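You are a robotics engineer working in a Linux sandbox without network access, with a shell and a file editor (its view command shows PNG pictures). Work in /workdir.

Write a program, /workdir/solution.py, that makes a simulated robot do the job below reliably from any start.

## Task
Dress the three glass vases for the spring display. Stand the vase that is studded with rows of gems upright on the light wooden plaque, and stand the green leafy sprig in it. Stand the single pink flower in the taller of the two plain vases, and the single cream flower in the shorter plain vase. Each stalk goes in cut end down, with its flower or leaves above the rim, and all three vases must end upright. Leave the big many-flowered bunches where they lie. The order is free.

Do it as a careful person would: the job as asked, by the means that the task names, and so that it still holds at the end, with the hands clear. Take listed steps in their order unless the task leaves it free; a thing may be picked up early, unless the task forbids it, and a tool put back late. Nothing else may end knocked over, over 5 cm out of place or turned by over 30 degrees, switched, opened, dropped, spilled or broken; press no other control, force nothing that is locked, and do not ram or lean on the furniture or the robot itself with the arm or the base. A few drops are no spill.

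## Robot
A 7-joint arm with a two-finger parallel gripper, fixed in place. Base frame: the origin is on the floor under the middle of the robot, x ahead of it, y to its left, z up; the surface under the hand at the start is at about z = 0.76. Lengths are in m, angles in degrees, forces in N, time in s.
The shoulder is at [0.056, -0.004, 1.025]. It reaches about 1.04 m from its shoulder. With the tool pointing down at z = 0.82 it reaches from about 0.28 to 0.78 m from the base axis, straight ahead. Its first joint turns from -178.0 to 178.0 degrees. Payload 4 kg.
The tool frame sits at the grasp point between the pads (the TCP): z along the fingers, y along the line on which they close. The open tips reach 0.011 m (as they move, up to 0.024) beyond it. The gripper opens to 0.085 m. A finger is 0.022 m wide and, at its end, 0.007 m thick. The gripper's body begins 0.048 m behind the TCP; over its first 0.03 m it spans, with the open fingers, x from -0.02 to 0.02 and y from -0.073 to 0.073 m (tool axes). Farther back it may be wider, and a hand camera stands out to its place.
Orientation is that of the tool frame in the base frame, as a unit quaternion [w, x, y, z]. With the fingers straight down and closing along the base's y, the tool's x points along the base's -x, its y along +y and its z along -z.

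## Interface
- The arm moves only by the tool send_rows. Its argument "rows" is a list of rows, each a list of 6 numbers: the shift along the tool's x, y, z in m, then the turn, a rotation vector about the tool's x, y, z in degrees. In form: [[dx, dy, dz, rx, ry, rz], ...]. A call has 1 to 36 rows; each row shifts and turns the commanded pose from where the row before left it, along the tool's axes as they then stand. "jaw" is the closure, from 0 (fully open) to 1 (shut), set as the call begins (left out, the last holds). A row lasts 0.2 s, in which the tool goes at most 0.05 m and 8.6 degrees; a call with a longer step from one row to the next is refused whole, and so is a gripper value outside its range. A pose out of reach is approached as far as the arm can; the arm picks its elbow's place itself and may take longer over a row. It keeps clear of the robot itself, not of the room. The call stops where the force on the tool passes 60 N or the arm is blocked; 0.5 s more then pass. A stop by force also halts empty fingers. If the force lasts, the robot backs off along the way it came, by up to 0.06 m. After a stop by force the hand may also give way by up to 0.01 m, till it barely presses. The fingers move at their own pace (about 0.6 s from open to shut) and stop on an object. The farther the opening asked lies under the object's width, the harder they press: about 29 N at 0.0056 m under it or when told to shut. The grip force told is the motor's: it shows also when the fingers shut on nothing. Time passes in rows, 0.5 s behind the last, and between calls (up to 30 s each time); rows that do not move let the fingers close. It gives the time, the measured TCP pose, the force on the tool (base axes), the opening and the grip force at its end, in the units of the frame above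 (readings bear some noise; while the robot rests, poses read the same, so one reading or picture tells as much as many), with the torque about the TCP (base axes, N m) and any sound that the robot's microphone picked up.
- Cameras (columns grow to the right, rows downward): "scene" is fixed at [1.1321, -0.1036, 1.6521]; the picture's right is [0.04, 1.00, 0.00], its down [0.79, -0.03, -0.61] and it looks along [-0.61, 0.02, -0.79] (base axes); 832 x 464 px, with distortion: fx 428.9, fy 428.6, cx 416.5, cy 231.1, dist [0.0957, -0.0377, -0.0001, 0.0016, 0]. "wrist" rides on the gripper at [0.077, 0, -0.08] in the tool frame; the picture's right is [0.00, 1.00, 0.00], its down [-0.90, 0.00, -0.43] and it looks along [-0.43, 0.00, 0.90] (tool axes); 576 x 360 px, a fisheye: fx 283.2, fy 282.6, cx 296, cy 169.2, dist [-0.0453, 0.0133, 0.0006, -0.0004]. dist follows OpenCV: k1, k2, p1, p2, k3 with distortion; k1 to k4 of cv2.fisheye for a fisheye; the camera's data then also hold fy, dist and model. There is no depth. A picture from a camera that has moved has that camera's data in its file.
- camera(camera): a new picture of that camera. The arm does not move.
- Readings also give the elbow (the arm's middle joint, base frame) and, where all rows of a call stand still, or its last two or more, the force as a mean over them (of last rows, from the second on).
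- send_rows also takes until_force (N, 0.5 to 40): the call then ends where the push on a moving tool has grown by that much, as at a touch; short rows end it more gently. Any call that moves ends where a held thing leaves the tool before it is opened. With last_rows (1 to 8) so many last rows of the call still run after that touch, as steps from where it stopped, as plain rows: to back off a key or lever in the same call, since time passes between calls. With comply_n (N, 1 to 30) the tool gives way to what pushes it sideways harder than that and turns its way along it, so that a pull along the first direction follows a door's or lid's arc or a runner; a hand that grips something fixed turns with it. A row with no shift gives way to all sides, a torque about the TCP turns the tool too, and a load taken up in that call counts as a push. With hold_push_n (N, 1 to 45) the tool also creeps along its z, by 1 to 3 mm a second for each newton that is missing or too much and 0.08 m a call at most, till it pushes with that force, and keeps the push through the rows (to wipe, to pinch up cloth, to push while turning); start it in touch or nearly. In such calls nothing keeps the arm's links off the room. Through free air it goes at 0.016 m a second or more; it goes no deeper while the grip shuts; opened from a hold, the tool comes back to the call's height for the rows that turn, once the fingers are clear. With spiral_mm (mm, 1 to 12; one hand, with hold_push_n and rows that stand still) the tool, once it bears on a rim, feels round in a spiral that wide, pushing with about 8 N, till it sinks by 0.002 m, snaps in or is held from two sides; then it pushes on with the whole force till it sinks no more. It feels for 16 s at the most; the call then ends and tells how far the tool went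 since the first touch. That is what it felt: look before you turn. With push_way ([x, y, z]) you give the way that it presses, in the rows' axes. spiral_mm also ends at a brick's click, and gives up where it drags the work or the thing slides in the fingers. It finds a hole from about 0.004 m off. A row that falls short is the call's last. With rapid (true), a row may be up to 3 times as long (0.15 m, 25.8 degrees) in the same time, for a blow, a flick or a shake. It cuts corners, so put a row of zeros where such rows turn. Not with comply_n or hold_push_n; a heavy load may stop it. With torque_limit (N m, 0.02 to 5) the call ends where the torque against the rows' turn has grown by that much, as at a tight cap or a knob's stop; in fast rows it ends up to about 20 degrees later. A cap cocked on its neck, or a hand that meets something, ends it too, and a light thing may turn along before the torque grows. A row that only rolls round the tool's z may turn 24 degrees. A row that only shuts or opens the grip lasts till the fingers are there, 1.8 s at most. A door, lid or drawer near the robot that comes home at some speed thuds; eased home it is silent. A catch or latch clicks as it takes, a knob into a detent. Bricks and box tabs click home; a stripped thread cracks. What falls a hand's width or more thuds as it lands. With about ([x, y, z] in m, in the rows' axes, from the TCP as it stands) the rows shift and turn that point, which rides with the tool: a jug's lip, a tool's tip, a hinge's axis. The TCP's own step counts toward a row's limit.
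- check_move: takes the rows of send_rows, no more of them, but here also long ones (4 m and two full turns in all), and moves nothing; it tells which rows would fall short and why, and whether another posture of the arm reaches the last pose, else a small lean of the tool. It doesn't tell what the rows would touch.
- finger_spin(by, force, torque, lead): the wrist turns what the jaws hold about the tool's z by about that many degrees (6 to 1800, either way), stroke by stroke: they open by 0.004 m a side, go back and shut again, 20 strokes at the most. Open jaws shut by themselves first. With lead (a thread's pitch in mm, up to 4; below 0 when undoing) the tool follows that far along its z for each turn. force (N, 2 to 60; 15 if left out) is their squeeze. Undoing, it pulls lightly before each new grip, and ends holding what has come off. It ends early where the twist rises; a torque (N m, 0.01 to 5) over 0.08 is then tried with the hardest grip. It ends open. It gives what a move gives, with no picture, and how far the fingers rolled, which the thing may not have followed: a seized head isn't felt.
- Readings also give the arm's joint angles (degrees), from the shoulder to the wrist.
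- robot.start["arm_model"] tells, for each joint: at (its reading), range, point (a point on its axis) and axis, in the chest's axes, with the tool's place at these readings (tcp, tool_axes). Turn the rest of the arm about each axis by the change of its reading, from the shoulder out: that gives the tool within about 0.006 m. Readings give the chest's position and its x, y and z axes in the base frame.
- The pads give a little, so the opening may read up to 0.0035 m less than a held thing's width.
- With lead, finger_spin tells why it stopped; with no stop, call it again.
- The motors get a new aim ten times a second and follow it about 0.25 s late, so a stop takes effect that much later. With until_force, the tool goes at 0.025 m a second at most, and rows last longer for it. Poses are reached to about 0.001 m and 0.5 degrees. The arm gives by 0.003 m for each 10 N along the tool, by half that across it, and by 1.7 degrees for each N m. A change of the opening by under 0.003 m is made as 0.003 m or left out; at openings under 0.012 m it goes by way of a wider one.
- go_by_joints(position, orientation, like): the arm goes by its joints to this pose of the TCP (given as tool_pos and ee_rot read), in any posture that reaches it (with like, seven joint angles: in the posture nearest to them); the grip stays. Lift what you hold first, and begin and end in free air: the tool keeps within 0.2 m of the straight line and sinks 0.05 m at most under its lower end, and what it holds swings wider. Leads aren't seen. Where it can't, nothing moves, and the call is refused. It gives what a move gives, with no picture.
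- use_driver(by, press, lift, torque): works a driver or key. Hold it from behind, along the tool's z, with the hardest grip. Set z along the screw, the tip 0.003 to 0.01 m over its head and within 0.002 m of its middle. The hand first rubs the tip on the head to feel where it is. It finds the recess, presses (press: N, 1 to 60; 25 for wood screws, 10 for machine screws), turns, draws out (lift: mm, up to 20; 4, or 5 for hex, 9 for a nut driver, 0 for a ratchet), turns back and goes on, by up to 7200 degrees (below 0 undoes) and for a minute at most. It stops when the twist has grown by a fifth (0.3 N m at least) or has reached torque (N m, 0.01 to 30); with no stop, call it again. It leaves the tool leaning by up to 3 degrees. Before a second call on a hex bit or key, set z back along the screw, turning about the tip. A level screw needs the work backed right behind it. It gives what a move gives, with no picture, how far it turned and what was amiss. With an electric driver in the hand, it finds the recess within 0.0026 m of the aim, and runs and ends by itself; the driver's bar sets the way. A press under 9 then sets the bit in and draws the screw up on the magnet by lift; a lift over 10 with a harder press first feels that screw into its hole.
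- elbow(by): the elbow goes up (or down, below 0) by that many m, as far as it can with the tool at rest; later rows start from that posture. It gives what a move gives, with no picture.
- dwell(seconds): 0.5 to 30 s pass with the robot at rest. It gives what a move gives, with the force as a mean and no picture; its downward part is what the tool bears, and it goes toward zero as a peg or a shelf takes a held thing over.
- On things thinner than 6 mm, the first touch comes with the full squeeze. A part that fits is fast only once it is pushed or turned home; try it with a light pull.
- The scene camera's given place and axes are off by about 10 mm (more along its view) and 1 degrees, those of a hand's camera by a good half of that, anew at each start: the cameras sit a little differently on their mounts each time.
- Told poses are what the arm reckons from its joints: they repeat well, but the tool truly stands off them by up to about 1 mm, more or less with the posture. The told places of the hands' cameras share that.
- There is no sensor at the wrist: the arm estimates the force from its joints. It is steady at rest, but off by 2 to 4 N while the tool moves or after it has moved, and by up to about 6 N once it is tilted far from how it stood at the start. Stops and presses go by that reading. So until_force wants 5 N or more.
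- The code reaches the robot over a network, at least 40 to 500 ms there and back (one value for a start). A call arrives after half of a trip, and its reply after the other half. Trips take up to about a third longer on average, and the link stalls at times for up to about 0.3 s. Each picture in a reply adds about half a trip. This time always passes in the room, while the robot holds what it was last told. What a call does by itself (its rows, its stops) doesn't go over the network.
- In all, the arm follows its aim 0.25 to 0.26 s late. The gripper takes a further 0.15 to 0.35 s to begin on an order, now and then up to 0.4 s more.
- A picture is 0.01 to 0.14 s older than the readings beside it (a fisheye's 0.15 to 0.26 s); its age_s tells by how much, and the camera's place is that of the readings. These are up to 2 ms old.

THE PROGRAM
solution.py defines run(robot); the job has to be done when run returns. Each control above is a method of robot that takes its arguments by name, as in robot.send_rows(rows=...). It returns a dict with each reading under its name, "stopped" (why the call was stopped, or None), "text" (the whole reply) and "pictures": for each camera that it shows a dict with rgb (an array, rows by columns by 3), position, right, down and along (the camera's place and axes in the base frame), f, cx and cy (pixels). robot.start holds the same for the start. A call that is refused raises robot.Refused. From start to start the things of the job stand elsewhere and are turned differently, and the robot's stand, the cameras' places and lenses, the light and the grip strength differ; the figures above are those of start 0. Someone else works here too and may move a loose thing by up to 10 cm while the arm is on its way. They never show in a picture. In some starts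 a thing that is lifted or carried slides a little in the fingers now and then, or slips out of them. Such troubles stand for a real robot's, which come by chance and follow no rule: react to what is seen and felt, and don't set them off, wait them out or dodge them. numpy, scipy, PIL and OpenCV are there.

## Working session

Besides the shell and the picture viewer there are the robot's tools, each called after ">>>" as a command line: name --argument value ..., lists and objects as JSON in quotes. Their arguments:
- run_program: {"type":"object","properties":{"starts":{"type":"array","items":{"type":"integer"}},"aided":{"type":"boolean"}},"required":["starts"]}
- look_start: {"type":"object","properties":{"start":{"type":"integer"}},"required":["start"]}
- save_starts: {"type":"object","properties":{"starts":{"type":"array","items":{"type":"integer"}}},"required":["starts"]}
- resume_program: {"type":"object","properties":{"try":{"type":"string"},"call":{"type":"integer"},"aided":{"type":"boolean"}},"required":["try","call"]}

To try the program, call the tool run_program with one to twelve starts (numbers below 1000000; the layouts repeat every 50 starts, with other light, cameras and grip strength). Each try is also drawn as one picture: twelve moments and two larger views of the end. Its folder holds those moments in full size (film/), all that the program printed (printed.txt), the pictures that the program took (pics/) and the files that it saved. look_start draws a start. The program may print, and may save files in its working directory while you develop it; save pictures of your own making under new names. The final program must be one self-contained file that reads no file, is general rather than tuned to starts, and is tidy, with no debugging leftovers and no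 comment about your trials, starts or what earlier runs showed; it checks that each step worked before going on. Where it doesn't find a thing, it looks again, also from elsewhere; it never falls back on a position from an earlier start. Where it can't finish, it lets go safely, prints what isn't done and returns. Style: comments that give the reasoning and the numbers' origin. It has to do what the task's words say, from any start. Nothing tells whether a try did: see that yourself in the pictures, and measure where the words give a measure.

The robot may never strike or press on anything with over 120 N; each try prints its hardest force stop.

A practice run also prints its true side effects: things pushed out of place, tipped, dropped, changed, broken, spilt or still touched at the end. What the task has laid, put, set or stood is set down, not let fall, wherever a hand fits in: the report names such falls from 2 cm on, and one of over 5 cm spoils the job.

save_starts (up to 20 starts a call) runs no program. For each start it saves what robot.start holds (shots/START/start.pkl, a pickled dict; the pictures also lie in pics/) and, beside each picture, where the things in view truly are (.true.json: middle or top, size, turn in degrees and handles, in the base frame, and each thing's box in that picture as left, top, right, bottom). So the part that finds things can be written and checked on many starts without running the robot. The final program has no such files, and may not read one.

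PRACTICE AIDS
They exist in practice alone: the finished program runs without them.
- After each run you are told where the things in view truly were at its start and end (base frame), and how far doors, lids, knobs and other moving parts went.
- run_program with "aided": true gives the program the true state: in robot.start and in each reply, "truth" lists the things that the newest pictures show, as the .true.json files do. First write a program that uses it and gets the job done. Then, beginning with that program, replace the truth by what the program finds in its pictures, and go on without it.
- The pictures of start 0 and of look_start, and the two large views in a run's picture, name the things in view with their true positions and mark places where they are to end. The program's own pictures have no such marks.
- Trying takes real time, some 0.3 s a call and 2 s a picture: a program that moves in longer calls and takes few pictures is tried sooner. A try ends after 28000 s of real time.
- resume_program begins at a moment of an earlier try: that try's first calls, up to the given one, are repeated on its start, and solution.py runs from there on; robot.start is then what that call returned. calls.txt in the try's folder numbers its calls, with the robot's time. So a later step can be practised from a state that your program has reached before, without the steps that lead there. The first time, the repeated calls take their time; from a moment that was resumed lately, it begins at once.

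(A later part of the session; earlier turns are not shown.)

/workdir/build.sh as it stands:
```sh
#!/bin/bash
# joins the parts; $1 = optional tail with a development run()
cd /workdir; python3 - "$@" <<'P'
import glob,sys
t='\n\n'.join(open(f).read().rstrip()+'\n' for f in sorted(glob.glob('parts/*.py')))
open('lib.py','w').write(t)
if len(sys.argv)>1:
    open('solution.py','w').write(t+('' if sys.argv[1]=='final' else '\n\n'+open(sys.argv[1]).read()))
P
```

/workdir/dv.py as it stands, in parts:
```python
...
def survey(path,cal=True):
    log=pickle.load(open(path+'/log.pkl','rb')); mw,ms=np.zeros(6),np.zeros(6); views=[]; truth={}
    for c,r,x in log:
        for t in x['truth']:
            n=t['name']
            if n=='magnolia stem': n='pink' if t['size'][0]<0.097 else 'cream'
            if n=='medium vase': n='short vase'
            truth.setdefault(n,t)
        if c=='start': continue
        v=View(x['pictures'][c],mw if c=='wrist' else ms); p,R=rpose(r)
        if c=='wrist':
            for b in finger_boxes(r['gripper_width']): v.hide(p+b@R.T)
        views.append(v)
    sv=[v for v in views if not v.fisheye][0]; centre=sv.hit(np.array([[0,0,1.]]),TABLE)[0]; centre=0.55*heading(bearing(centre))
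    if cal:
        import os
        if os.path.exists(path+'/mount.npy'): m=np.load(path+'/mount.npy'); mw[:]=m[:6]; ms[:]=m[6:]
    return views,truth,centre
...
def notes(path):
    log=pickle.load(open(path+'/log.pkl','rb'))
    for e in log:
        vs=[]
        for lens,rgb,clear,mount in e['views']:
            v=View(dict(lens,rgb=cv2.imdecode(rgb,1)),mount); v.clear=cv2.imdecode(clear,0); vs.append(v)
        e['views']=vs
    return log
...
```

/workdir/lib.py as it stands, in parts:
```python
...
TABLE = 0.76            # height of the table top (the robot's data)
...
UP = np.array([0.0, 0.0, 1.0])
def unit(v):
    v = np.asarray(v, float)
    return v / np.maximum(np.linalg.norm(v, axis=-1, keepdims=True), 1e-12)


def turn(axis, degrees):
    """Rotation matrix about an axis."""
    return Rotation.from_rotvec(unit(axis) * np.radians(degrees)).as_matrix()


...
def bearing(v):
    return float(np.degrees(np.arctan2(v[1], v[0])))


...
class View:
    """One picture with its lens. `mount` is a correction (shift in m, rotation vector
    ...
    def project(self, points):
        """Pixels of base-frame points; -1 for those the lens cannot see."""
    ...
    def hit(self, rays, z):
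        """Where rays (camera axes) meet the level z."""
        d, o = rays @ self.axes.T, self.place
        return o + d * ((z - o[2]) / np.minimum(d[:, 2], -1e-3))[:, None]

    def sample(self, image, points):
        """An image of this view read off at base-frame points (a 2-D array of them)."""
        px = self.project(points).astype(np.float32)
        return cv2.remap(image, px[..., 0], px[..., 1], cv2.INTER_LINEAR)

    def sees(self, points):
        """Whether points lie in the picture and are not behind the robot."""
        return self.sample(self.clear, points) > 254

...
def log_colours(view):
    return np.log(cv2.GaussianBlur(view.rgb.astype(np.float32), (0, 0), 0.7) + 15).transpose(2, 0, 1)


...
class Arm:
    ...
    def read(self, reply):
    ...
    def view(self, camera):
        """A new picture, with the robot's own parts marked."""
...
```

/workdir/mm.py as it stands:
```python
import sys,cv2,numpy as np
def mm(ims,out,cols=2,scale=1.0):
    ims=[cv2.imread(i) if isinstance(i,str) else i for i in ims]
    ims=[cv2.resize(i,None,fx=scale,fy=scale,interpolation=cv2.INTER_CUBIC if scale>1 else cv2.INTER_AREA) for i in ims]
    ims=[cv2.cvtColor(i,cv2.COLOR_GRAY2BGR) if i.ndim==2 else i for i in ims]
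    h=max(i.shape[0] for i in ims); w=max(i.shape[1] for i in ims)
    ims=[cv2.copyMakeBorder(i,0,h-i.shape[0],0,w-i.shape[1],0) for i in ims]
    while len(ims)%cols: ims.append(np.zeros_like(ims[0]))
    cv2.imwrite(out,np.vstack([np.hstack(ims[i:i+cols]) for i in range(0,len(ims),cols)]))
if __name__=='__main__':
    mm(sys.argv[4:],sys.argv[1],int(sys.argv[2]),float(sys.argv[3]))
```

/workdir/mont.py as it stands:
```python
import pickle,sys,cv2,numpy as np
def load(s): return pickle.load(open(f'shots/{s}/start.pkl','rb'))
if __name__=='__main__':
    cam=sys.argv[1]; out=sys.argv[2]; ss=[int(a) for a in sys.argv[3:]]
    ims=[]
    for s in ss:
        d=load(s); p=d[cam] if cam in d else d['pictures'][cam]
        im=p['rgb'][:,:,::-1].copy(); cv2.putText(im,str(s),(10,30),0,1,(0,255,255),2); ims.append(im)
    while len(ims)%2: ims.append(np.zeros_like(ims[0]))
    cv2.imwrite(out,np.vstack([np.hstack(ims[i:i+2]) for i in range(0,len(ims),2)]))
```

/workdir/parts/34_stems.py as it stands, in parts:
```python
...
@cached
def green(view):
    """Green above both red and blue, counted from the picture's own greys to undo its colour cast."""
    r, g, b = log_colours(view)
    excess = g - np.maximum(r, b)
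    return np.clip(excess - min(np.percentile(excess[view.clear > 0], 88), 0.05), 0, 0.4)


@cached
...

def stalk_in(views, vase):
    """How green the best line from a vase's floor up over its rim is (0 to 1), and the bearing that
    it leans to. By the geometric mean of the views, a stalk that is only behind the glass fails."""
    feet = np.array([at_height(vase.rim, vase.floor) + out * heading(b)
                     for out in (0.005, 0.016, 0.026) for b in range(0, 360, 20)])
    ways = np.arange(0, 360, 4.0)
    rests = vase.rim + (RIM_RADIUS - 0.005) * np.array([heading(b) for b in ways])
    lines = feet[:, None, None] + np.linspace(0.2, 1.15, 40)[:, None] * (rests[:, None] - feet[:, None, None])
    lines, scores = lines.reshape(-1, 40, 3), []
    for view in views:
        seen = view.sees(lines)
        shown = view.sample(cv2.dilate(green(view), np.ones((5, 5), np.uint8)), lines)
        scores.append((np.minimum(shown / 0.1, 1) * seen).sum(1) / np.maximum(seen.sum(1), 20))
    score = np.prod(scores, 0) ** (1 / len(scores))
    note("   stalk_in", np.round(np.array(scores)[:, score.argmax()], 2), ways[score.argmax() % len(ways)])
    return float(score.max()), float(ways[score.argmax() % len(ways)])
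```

```bash
cd /workdir && cat > t8.py <<'E'
from dv import *
from mont import load
ims=[]
for s in (1,5,8,10,21,24):
    log=notes(f'runs/009_start{s}'); n=0
    for e in log:
        if e['words'][0]=='over' and 'held' in e['extra'] and n<3:
            n+=1
            v=e['views'][1]; pts=e['p']+e['extra']['held']@e['R'].T; px=v.project(pts)
            c=px[len(px)//3]; im=cv2.getRectSubPix(v.rgb[:,:,::-1].copy(),(150,190),tuple(map(float,c)))
            im=cv2.resize(im,None,fx=2,fy=2,interpolation=cv2.INTER_CUBIC)
            for q in px[[0,-1]]: cv2.circle(im,tuple(((q-c+[75,95])*2).astype(int).tolist()),5,(255,0,255),1)
            ray=unit(pts[0]-v.place); cv2.putText(im,'%d y.r=%.2f x.r=%.2f'%(s,ray@e['R'][:,1],ray@e['R'][:,0]),(3,15),0,0.55,(0,255,255),1)
            ims.append(im)
mm(ims,'v/a.png',6)
for s in range(40):
    p=load(s)['pictures']['scene']; v=View(p,np.zeros(6)); h=v.hit(np.array([[0,0,1.]]),TABLE)[0]; b=bearing(h)
    print(s,np.round(turn(UP,-b)@v.place,2),round(p['f']),end=' | ' if s%4!=3 else '\n')
E
python3 t8.py
```

```text
0 [1.13 0.1  1.65] 429 | 1 [0.86 0.43 1.74] 559 | 2 [0.65 0.6  1.6 ] 448 | 3 [ 0.81 -0.06  2.3 ] 610
4 [0.16 0.39 1.68] 422 | 5 [1.1  0.33 1.64] 460 | 6 [1.12 0.24 1.64] 422 | 7 [1.   0.41 1.6 ] 421
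8 [0.84 0.55 1.71] 610 | 9 [0.97 0.49 1.58] 512 | 10 [1.05 0.42 1.57] 430 | 11 [1.22 0.56 1.98] 610
12 [0.6  0.05 2.23] 558 | 13 [1.12 0.19 1.64] 421 | 14 [ 0.69 -0.14  1.88] 425 | 15 [0.89 0.55 1.62] 535
16 [0.64 0.01 1.94] 470 | 17 [0.58 0.5  1.72] 523 | 18 [0.63 0.11 1.88] 504 | 19 [0.62 0.04 2.25] 610
20 [ 0.63 -0.16  1.87] 441 | 21 [1.07 0.49 1.59] 471 | 22 [0.77 0.01 1.87] 407 | 23 [0.94 0.24 1.91] 606
24 [ 0.62 -0.01  1.88] 344 | 25 [0.74 0.53 1.62] 486 | 26 [0.65 0.15 1.89] 565 | 27 [1.01 0.37 1.62] 498
28 [0.56 0.58 1.69] 499 | 29 [1.03 0.41 1.6 ] 469 | 30 [1.05 0.36 1.7 ] 529 | 31 [0.79 0.03 1.86] 424
32 [0.18 0.38 1.7 ] 400 | 33 [0.08 0.37 1.71] 506 | 34 [0.93 0.32 1.69] 468 | 35 [0.96 0.42 1.68] 573
36 [0.61 0.32 1.84] 476 | 37 [1.2  0.09 1.68] 525 | 38 [0.55 0.68 1.68] 477 | 39 [0.4  0.53 1.71] 448
```

View /workdir/v/a.png

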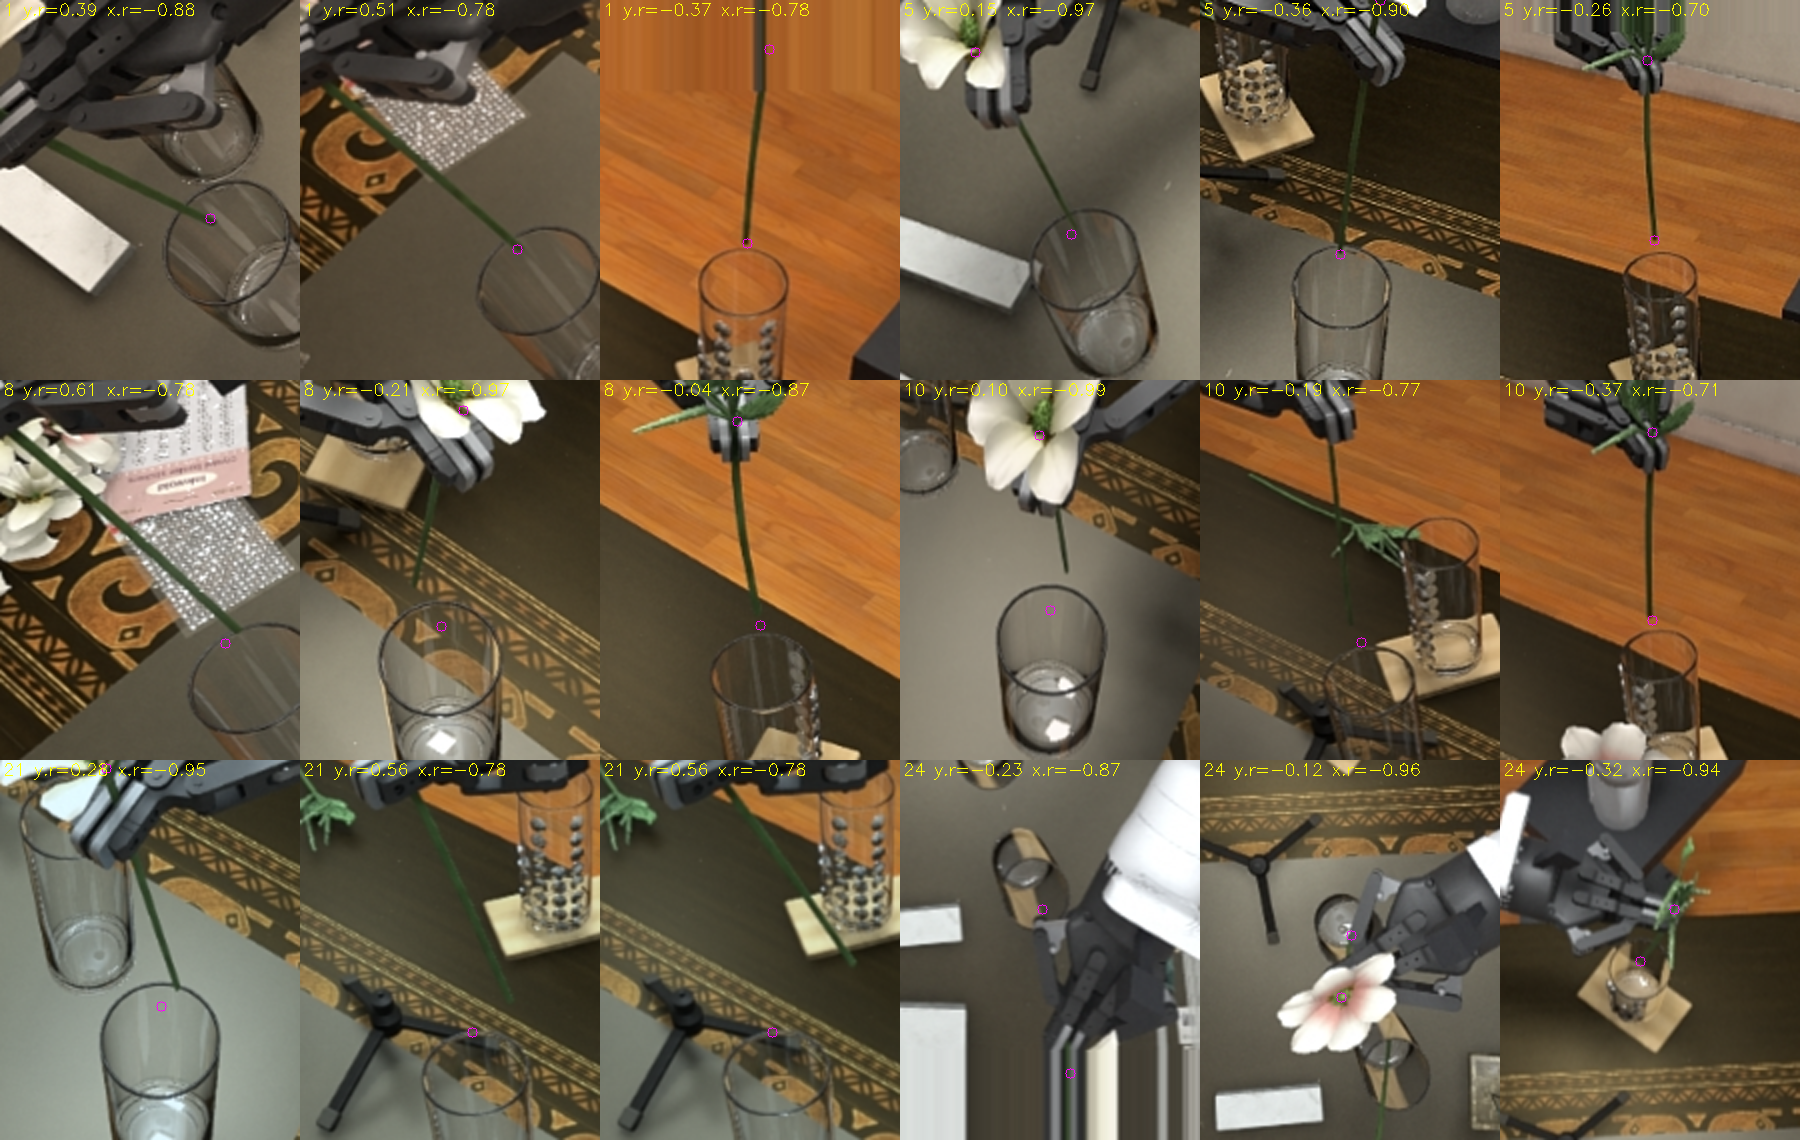

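```bash
cd /workdir && cat > t8.py <<'E'
from dv import *
ims=[]
for s,idx in ((21,(27,28,29,34)),(10,None),(8,None)):
    log=notes(f'runs/009_start{s}')
    if idx is None:
        idx=[i for i,e in enumerate(log) if e['words'][0] in('gripped',) or (e['words'][0]=='over' and 'held' in e['extra'])]
        if s==8: idx=idx[:2]
    for i in idx:
        im=log[i]['views'][0].rgb[:300,110:480,::-1].copy(); cv2.putText(im,'%d %d %s'%(s,i,log[i]['words'][0]),(3,15),0,0.55,(0,255,255),1); ims.append(im)
mm(ims,'v/a.png',4,1.2)
E
python3 t8.py
```

```text
(no output)
```

View /workdir/v/a.png

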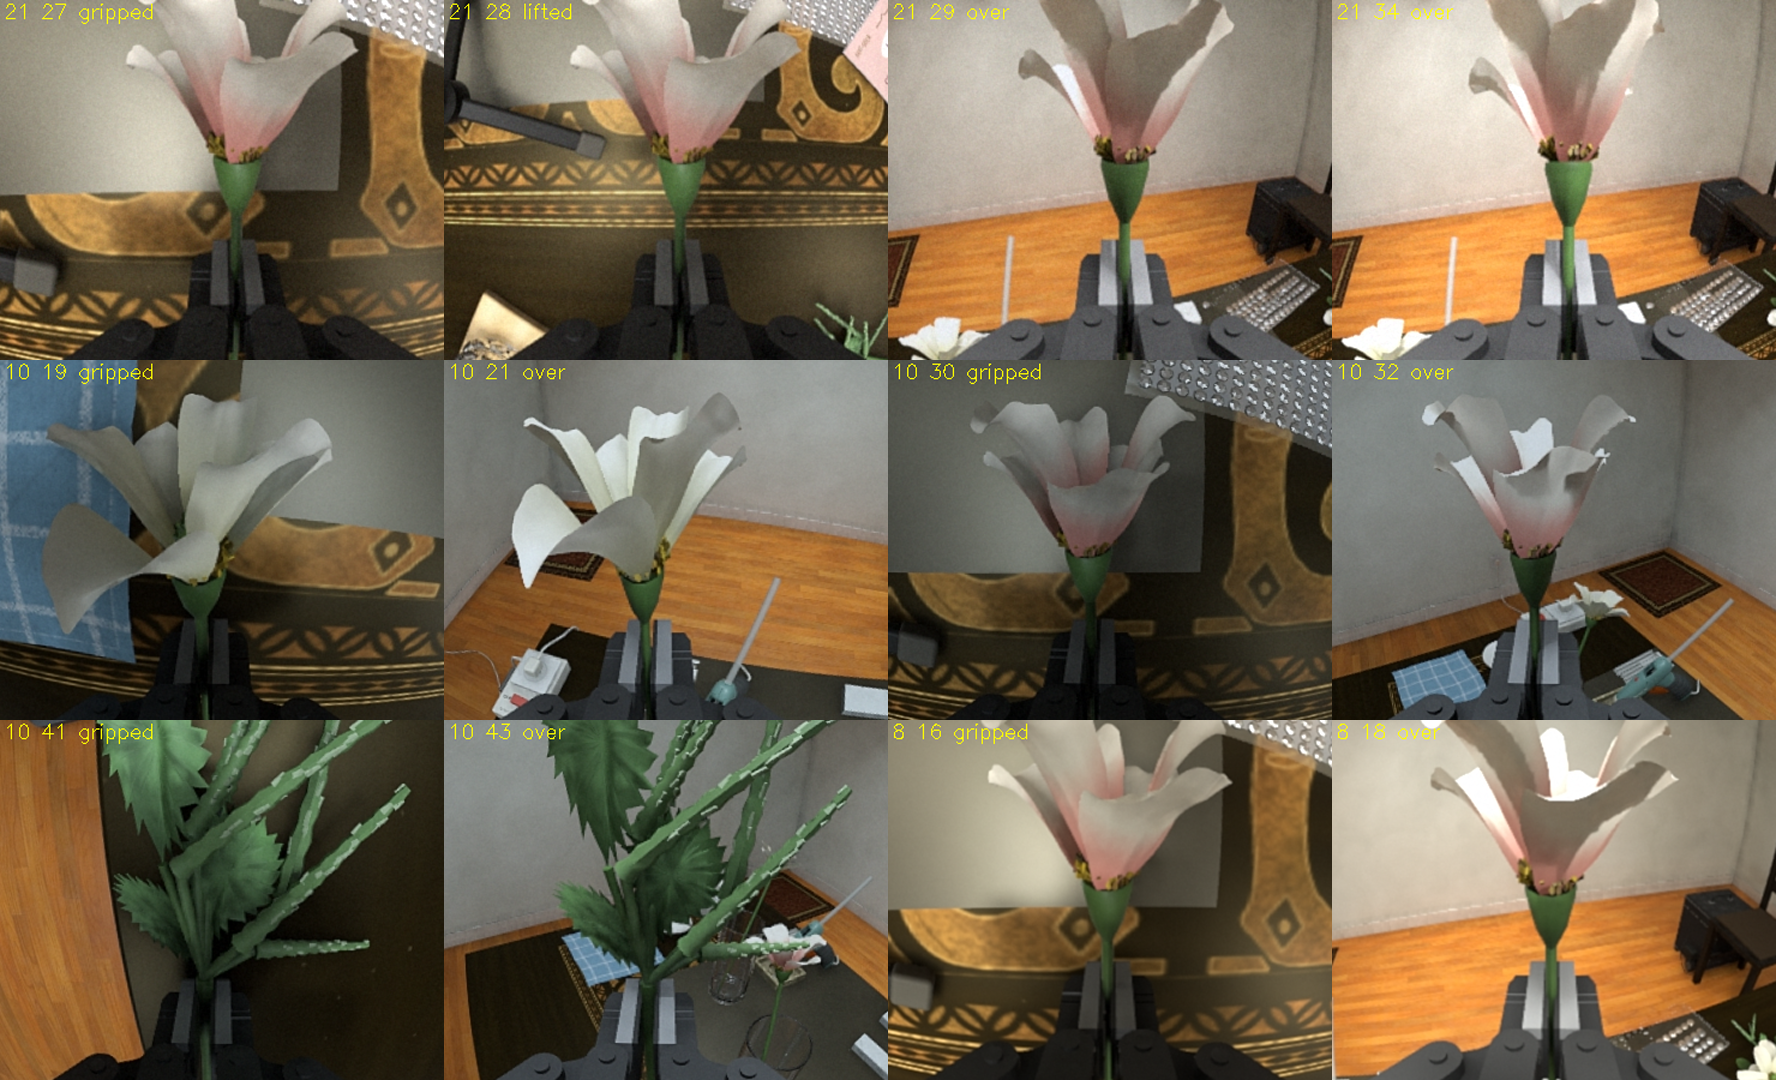

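```bash
cd /workdir && for s in 1 5 8 10 21 24; do echo == $s; grep -E "\] vase \[" runs/009_start$s/notes.txt | sed -E 's/.*vase \[[^]]* ([0-9.]+) *\]/\1/; s/TRUTH.*//' | tr '\n' '|'; echo; grep -E "stalk_in" runs/009_start$s/notes.txt | sed -E 's/.*stalk_in//; s/TRUTH.*//' | tr '\n' '|'; echo;  grep -E "support|shows" runs/009_start$s/notes.txt | sed -E 's/^[^]]*\] *//; s/TRUTH.*//' | tr '\n' '|' | tr -s ' '; echo; done
cat > t10.py <<'E'
from dv import *
# accuracy of rim places from refind/spot against truth
for s in (1,5,8,10,21,24):
    log=notes(f'runs/009_start{s}'); out=[]
    for e in log:
        if e['words'][0]=='spot':
            n={'gem vase':'jewelled vase'}.get(e['words'][1],e['words'][1]); 
            d,sc=e['words'][2][0]; est=e['extra']['rim'][:2]+d
            out.append('%s %d %s %.2f/%.2f'%(n[0],len(e['views']),np.round((est-e['truth'][n][0][:2])*1000).astype(int),sc,e['words'][2][1][1]))
    print(s,' | '.join(out))
E
python3 t10.py
```

```text
== 1
0.9487 0.47 0.58 3 [0.023, 153.0]|0.9827 0.43 0.54 3 [0.022, 294.0]|0.9413 0.39 0.49 3 [0.056, 39.0]|
 [1.] 164.0   | [1.] 148.0   | [1.] 48.0   | [0.35 0.91] 48.0| [1.   0.93] 344.0| [1.   0.95] 328.0|
shows 119 1.0|shows 89 1.0|support [[0.71 1. ]]|shows 119 1.0|shows 119 1.0|support [[0.77 1. ]]|shows 86 1.0|shows 86 1.0|support [[0.81 1. ]]|
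== 5
0.9467 0.54 0.61 3 [0.025, 162.0]|0.982 0.51 0.56 3 [0.026, 234.0]|0.9412 0.36 0.43 3 [0.087, 354.0]|
 [1.] 28.0   | [1.] 60.0   | [1.] 28.0   | [0.86 0.98] 20.0| [0.5  0.96] 24.0| [0.73 1.  ] 68.0|
shows 120 1.0|shows 80 1.0|support [[0.63 1. ]]|shows 119 1.0|shows 119 0.98|support [[0.56 1. ]]|shows 86 1.0|shows 86 1.0|support [[0.53 1. ]]|
== 8
0.9495 0.55 0.52 3 [0.015, 213.0]|0.9832 0.53 0.51 3 [0.017, 228.0]|0.947 0.45 0.45 3 [0.06, 135.0]|
 [1.] 24.0   | [1.] 108.0   | [1.] 68.0   | [0.72 0.62 0.83] 72.0| [0.87 0.96] 120.0| [0.89 0.88] 28.0|
shows 119 1.0|shows 113 1.0|support [[0.62 1. ]]|shows 119 1.0|shows 102 1.0|support [[0.64 1. ]]|shows 87 1.0|shows 87 1.0|support [[0.66 1. ]]|
== 10
0.948 0.55 0.56 3 [0.027, 51.0]|0.9432 0.46 0.52 3 [0.083, 348.0]|0.984 0.44 0.53 3 [0.024, 189.0]|
 [1.] 52.0   | [1.] 104.0   | [1.] 284.0   | [0.75 0.93] 92.0| [1.   0.93] 68.0| [0.66 0.92 0.99] 116.0|
shows 119 1.0|shows 46 1.0|support [[0.75 1. ]]|shows 119 1.0|shows 38 1.0|support [[0.62 1. ]]|shows 87 1.0|shows 75 1.0|support [[0.56 1. ]]|
== 21
0.947 0.53 0.52 3 [0.032, 180.0]|0.9827 0.53 0.47 3 [0.023, 210.0]|0.9415 0.46 0.51 3 [0.081, 54.0]|
 [1.] 44.0   | [0.76] 268.0   | [0.99] 72.0   | [0.63 0.84] 72.0| [0.99 0.88] 52.0| [0.11 0.16] 76.0| [0.67 0.85] 80.0| [1.   0.93] 52.0| [0.11 0.18] 80.0|
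shows 119 1.0|shows 119 1.0|support [[0.87 1. ]]|shows 119 1.0|shows 99 0.96|support [[0.74 1. ]]|support [[0.72 1. ]]|shows 84 1.0|shows 84 1.0|support [[0.55 1. ]]|
== 24
0.9843 0.5 0.45 3 [0.027, 273.0]|0.9498 0.48 0.51 3 [0.026, 273.0]|0.9437 0.4 0.53 3 [0.084, 288.0]|
 [1.] 272.0   | [0.98] 256.0   | [1.] 204.0   | [0.98 0.99] 12.0| [0.93 0.55] 288.0| [0.92 0.86] 244.0|
shows 119 1.0|shows 119 1.0|support [[0.35 0.83]]|shows 119 1.0|shows 119 1.0|support [[0.11 0.29]]|shows 85 1.0|shows 63 1.0|support [[0.36 0.69]]|
1 j 3 [1 0] 0.46/0.19 | j 2 [-3 -1] 0.55/0.29 | j 2 [-1  1] 0.50/0.33 | j 2 [0 0] 0.72/0.27 | j 3 [-4 -1] 0.40/0.21 | s 3 [0 2] 0.57/0.21 | t 3 [1 0] 0.59/0.25
5 j 3 [-6 -2] 0.50/0.22 | j 2 [-5 -1] 0.52/0.33 | j 2 [-4 -2] 0.55/0.31 | j 2 [-7 -2] 0.61/0.40 | j 3 [-7 -2] 0.47/0.19 | s 3 [-2 -2] 0.50/0.23 | t 3 [ 1 -3] 0.49/0.23
8 j 3 [ 1 -1] 0.53/0.23 | j 2 [6 3] 0.61/0.33 | j 2 [6 3] 0.61/0.34 | j 2 [6 2] 0.65/0.37 | j 3 [ 5 -6] 0.33/0.23 | j 4 [ 2 -3] 0.44/0.21 | s 3 [ 3 -3] 0.46/0.32 | t 3 [3 0] 0.48/0.31
10 j 3 [-5  0] 0.59/0.27 | j 2 [-5  1] 0.61/0.25 | j 2 [-4  1] 0.59/0.39 | j 2 [-5  2] 0.68/0.44 | j 3 [-4  0] 0.44/0.21 | s 3 [-1  1] 0.47/0.36 | t 3 [-1  1] 0.28/0.20 | t 4 [-1  1] 0.38/0.17
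21 j 3 [-2 -4] 0.65/0.24 | j 2 [-3 -2] 0.69/0.26 | j 2 [-3 -1] 0.65/0.30 | j 2 [ 0 -3] 0.62/0.26 | t 3 [3 0] 0.51/0.34 | j 3 [ 1 -3] 0.41/0.19 | s 3 [2 1] 0.48/0.27 | t 3 [ 0 -2] 0.53/0.27 | j 3 [-1 -4] 0.36/0.22 | s 3 [2 2] 0.51/0.29 | t 3 [1 0] 0.50/0.19
24 j 3 [1 1] 0.53/0.24 | j 2 [-1  0] 0.67/0.32 | j 2 [-2  1] 0.62/0.32 | j 2 [-2  1] 0.63/0.29 | j 3 [-5  0] 0.48/0.16 | s 3 [ 0 -2] 0.45/0.26 | t 3 [ 1 -1] 0.48/0.31
```

```bash
cd /workdir && python3 - <<'E'
p='parts/34_stems.py'; t=open(p).read()
t=t.replace('''@cached
def green(view):
    """Green above both red and blue, counted from the picture's own greys to undo its colour cast."""
    r, g, b = log_colours(view)
    excess = g - np.maximum(r, b)
    return np.clip(excess - min(np.percentile(excess[view.clear > 0], 88), 0.05), 0, 0.4)
''','''@cached
def greenness(view):
    """Green above both red and blue, counted from the picture's own greys to undo its colour cast."""
    r, g, b = log_colours(view)
    excess = g - np.maximum(r, b)
    return excess - min(np.percentile(excess[view.clear > 0], 88), 0.05)


@cached
def green(view):
    return np.clip(greenness(view), 0, 0.4)
''')
t=t.replace('''def stalk_in(views''','''def refit_held(view, p, R, held):
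    """The held stalk (tool axes) as this picture shows it, and how clearly (0 to 1). The pads keep
    it in their plane, where it can swivel and shift, so one view from the side is enough."""
    grip, free = held[np.abs(held[:, 0]).argmin()], held[:, 0] < -0.02
    trials = np.array([(held - grip) @ turn([0, 1, 0], swivel) + grip + [0, 0, shift]
                       for swivel in np.arange(-35, 35.1, 0.5) for shift in (0, -0.002, 0.002, -0.004, 0.004)])
    points = p + trials[:, free] @ R.T
    aside = 0.007 * unit(np.cross(np.gradient(points, axis=1), points - view.place))    # a stalk is 5 mm thick
    middle, left, right = (view.sample(greenness(view), points + k * aside) for k in (0, -1, 1))
    seen = view.sees(points - aside) & view.sees(points + aside)
    ridge = np.clip((middle - np.maximum(left, right)) / 0.1, -0.3, 1)
    score = (ridge * seen).sum(1) / np.maximum(seen.sum(1), 0.5 * free.sum())
    return trials[score.argmax()], float(score.max())


def stalk_in(views''')
open(p,'w').write(t)
E
./build.sh; cat > t11.py <<'E'
from dv import *
import sys
ims=[]
for path in sys.argv[1:]:
    log=notes(path); n=0
    for e in log:
        if e['words'][0] in ('over',) and 'held' in e['extra'] and n<3:
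            n+=1
            v=e['views'][-1]; held=e['extra']['held']; new,sc=refit_held(v,e['p'],e['R'],held)
            # score with nothing there: turn the hand's pose aside
            fake=max(refit_held(v,e['p']+d,e['R'],held)[1] for d in (0.06*e['R'][:,1],-0.06*e['R'][:,1]))
            pts=e['p']+new@e['R'].T; px=v.project(pts)
            c=px[len(px)//3]; im=cv2.getRectSubPix(v.rgb[:,:,::-1].copy(),(150,150),tuple(map(float,c)))
            im=cv2.resize(im,None,fx=2,fy=2,interpolation=cv2.INTER_CUBIC)
            for q in px[[0,-1]]: cv2.circle(im,tuple(((q-c+[75,75])*2).astype(int).tolist()),5,(255,0,255),1)
            ray=unit(pts[0]-v.place); cv2.putText(im,'%s y=%.2f s=%.2f f=%.2f d=%.0f'%(path.split('start')[1],ray@e['R'][:,1],sc,fake,1000*(new[0]-held[0])[2]),(3,15),0,0.5,(0,255,255),1)
            ims.append(im)
mm(ims,'v/a.png',6)
E
python3 t11.py runs/009_start{1,5,8,10,21,24}
```

```text
(no output)
```

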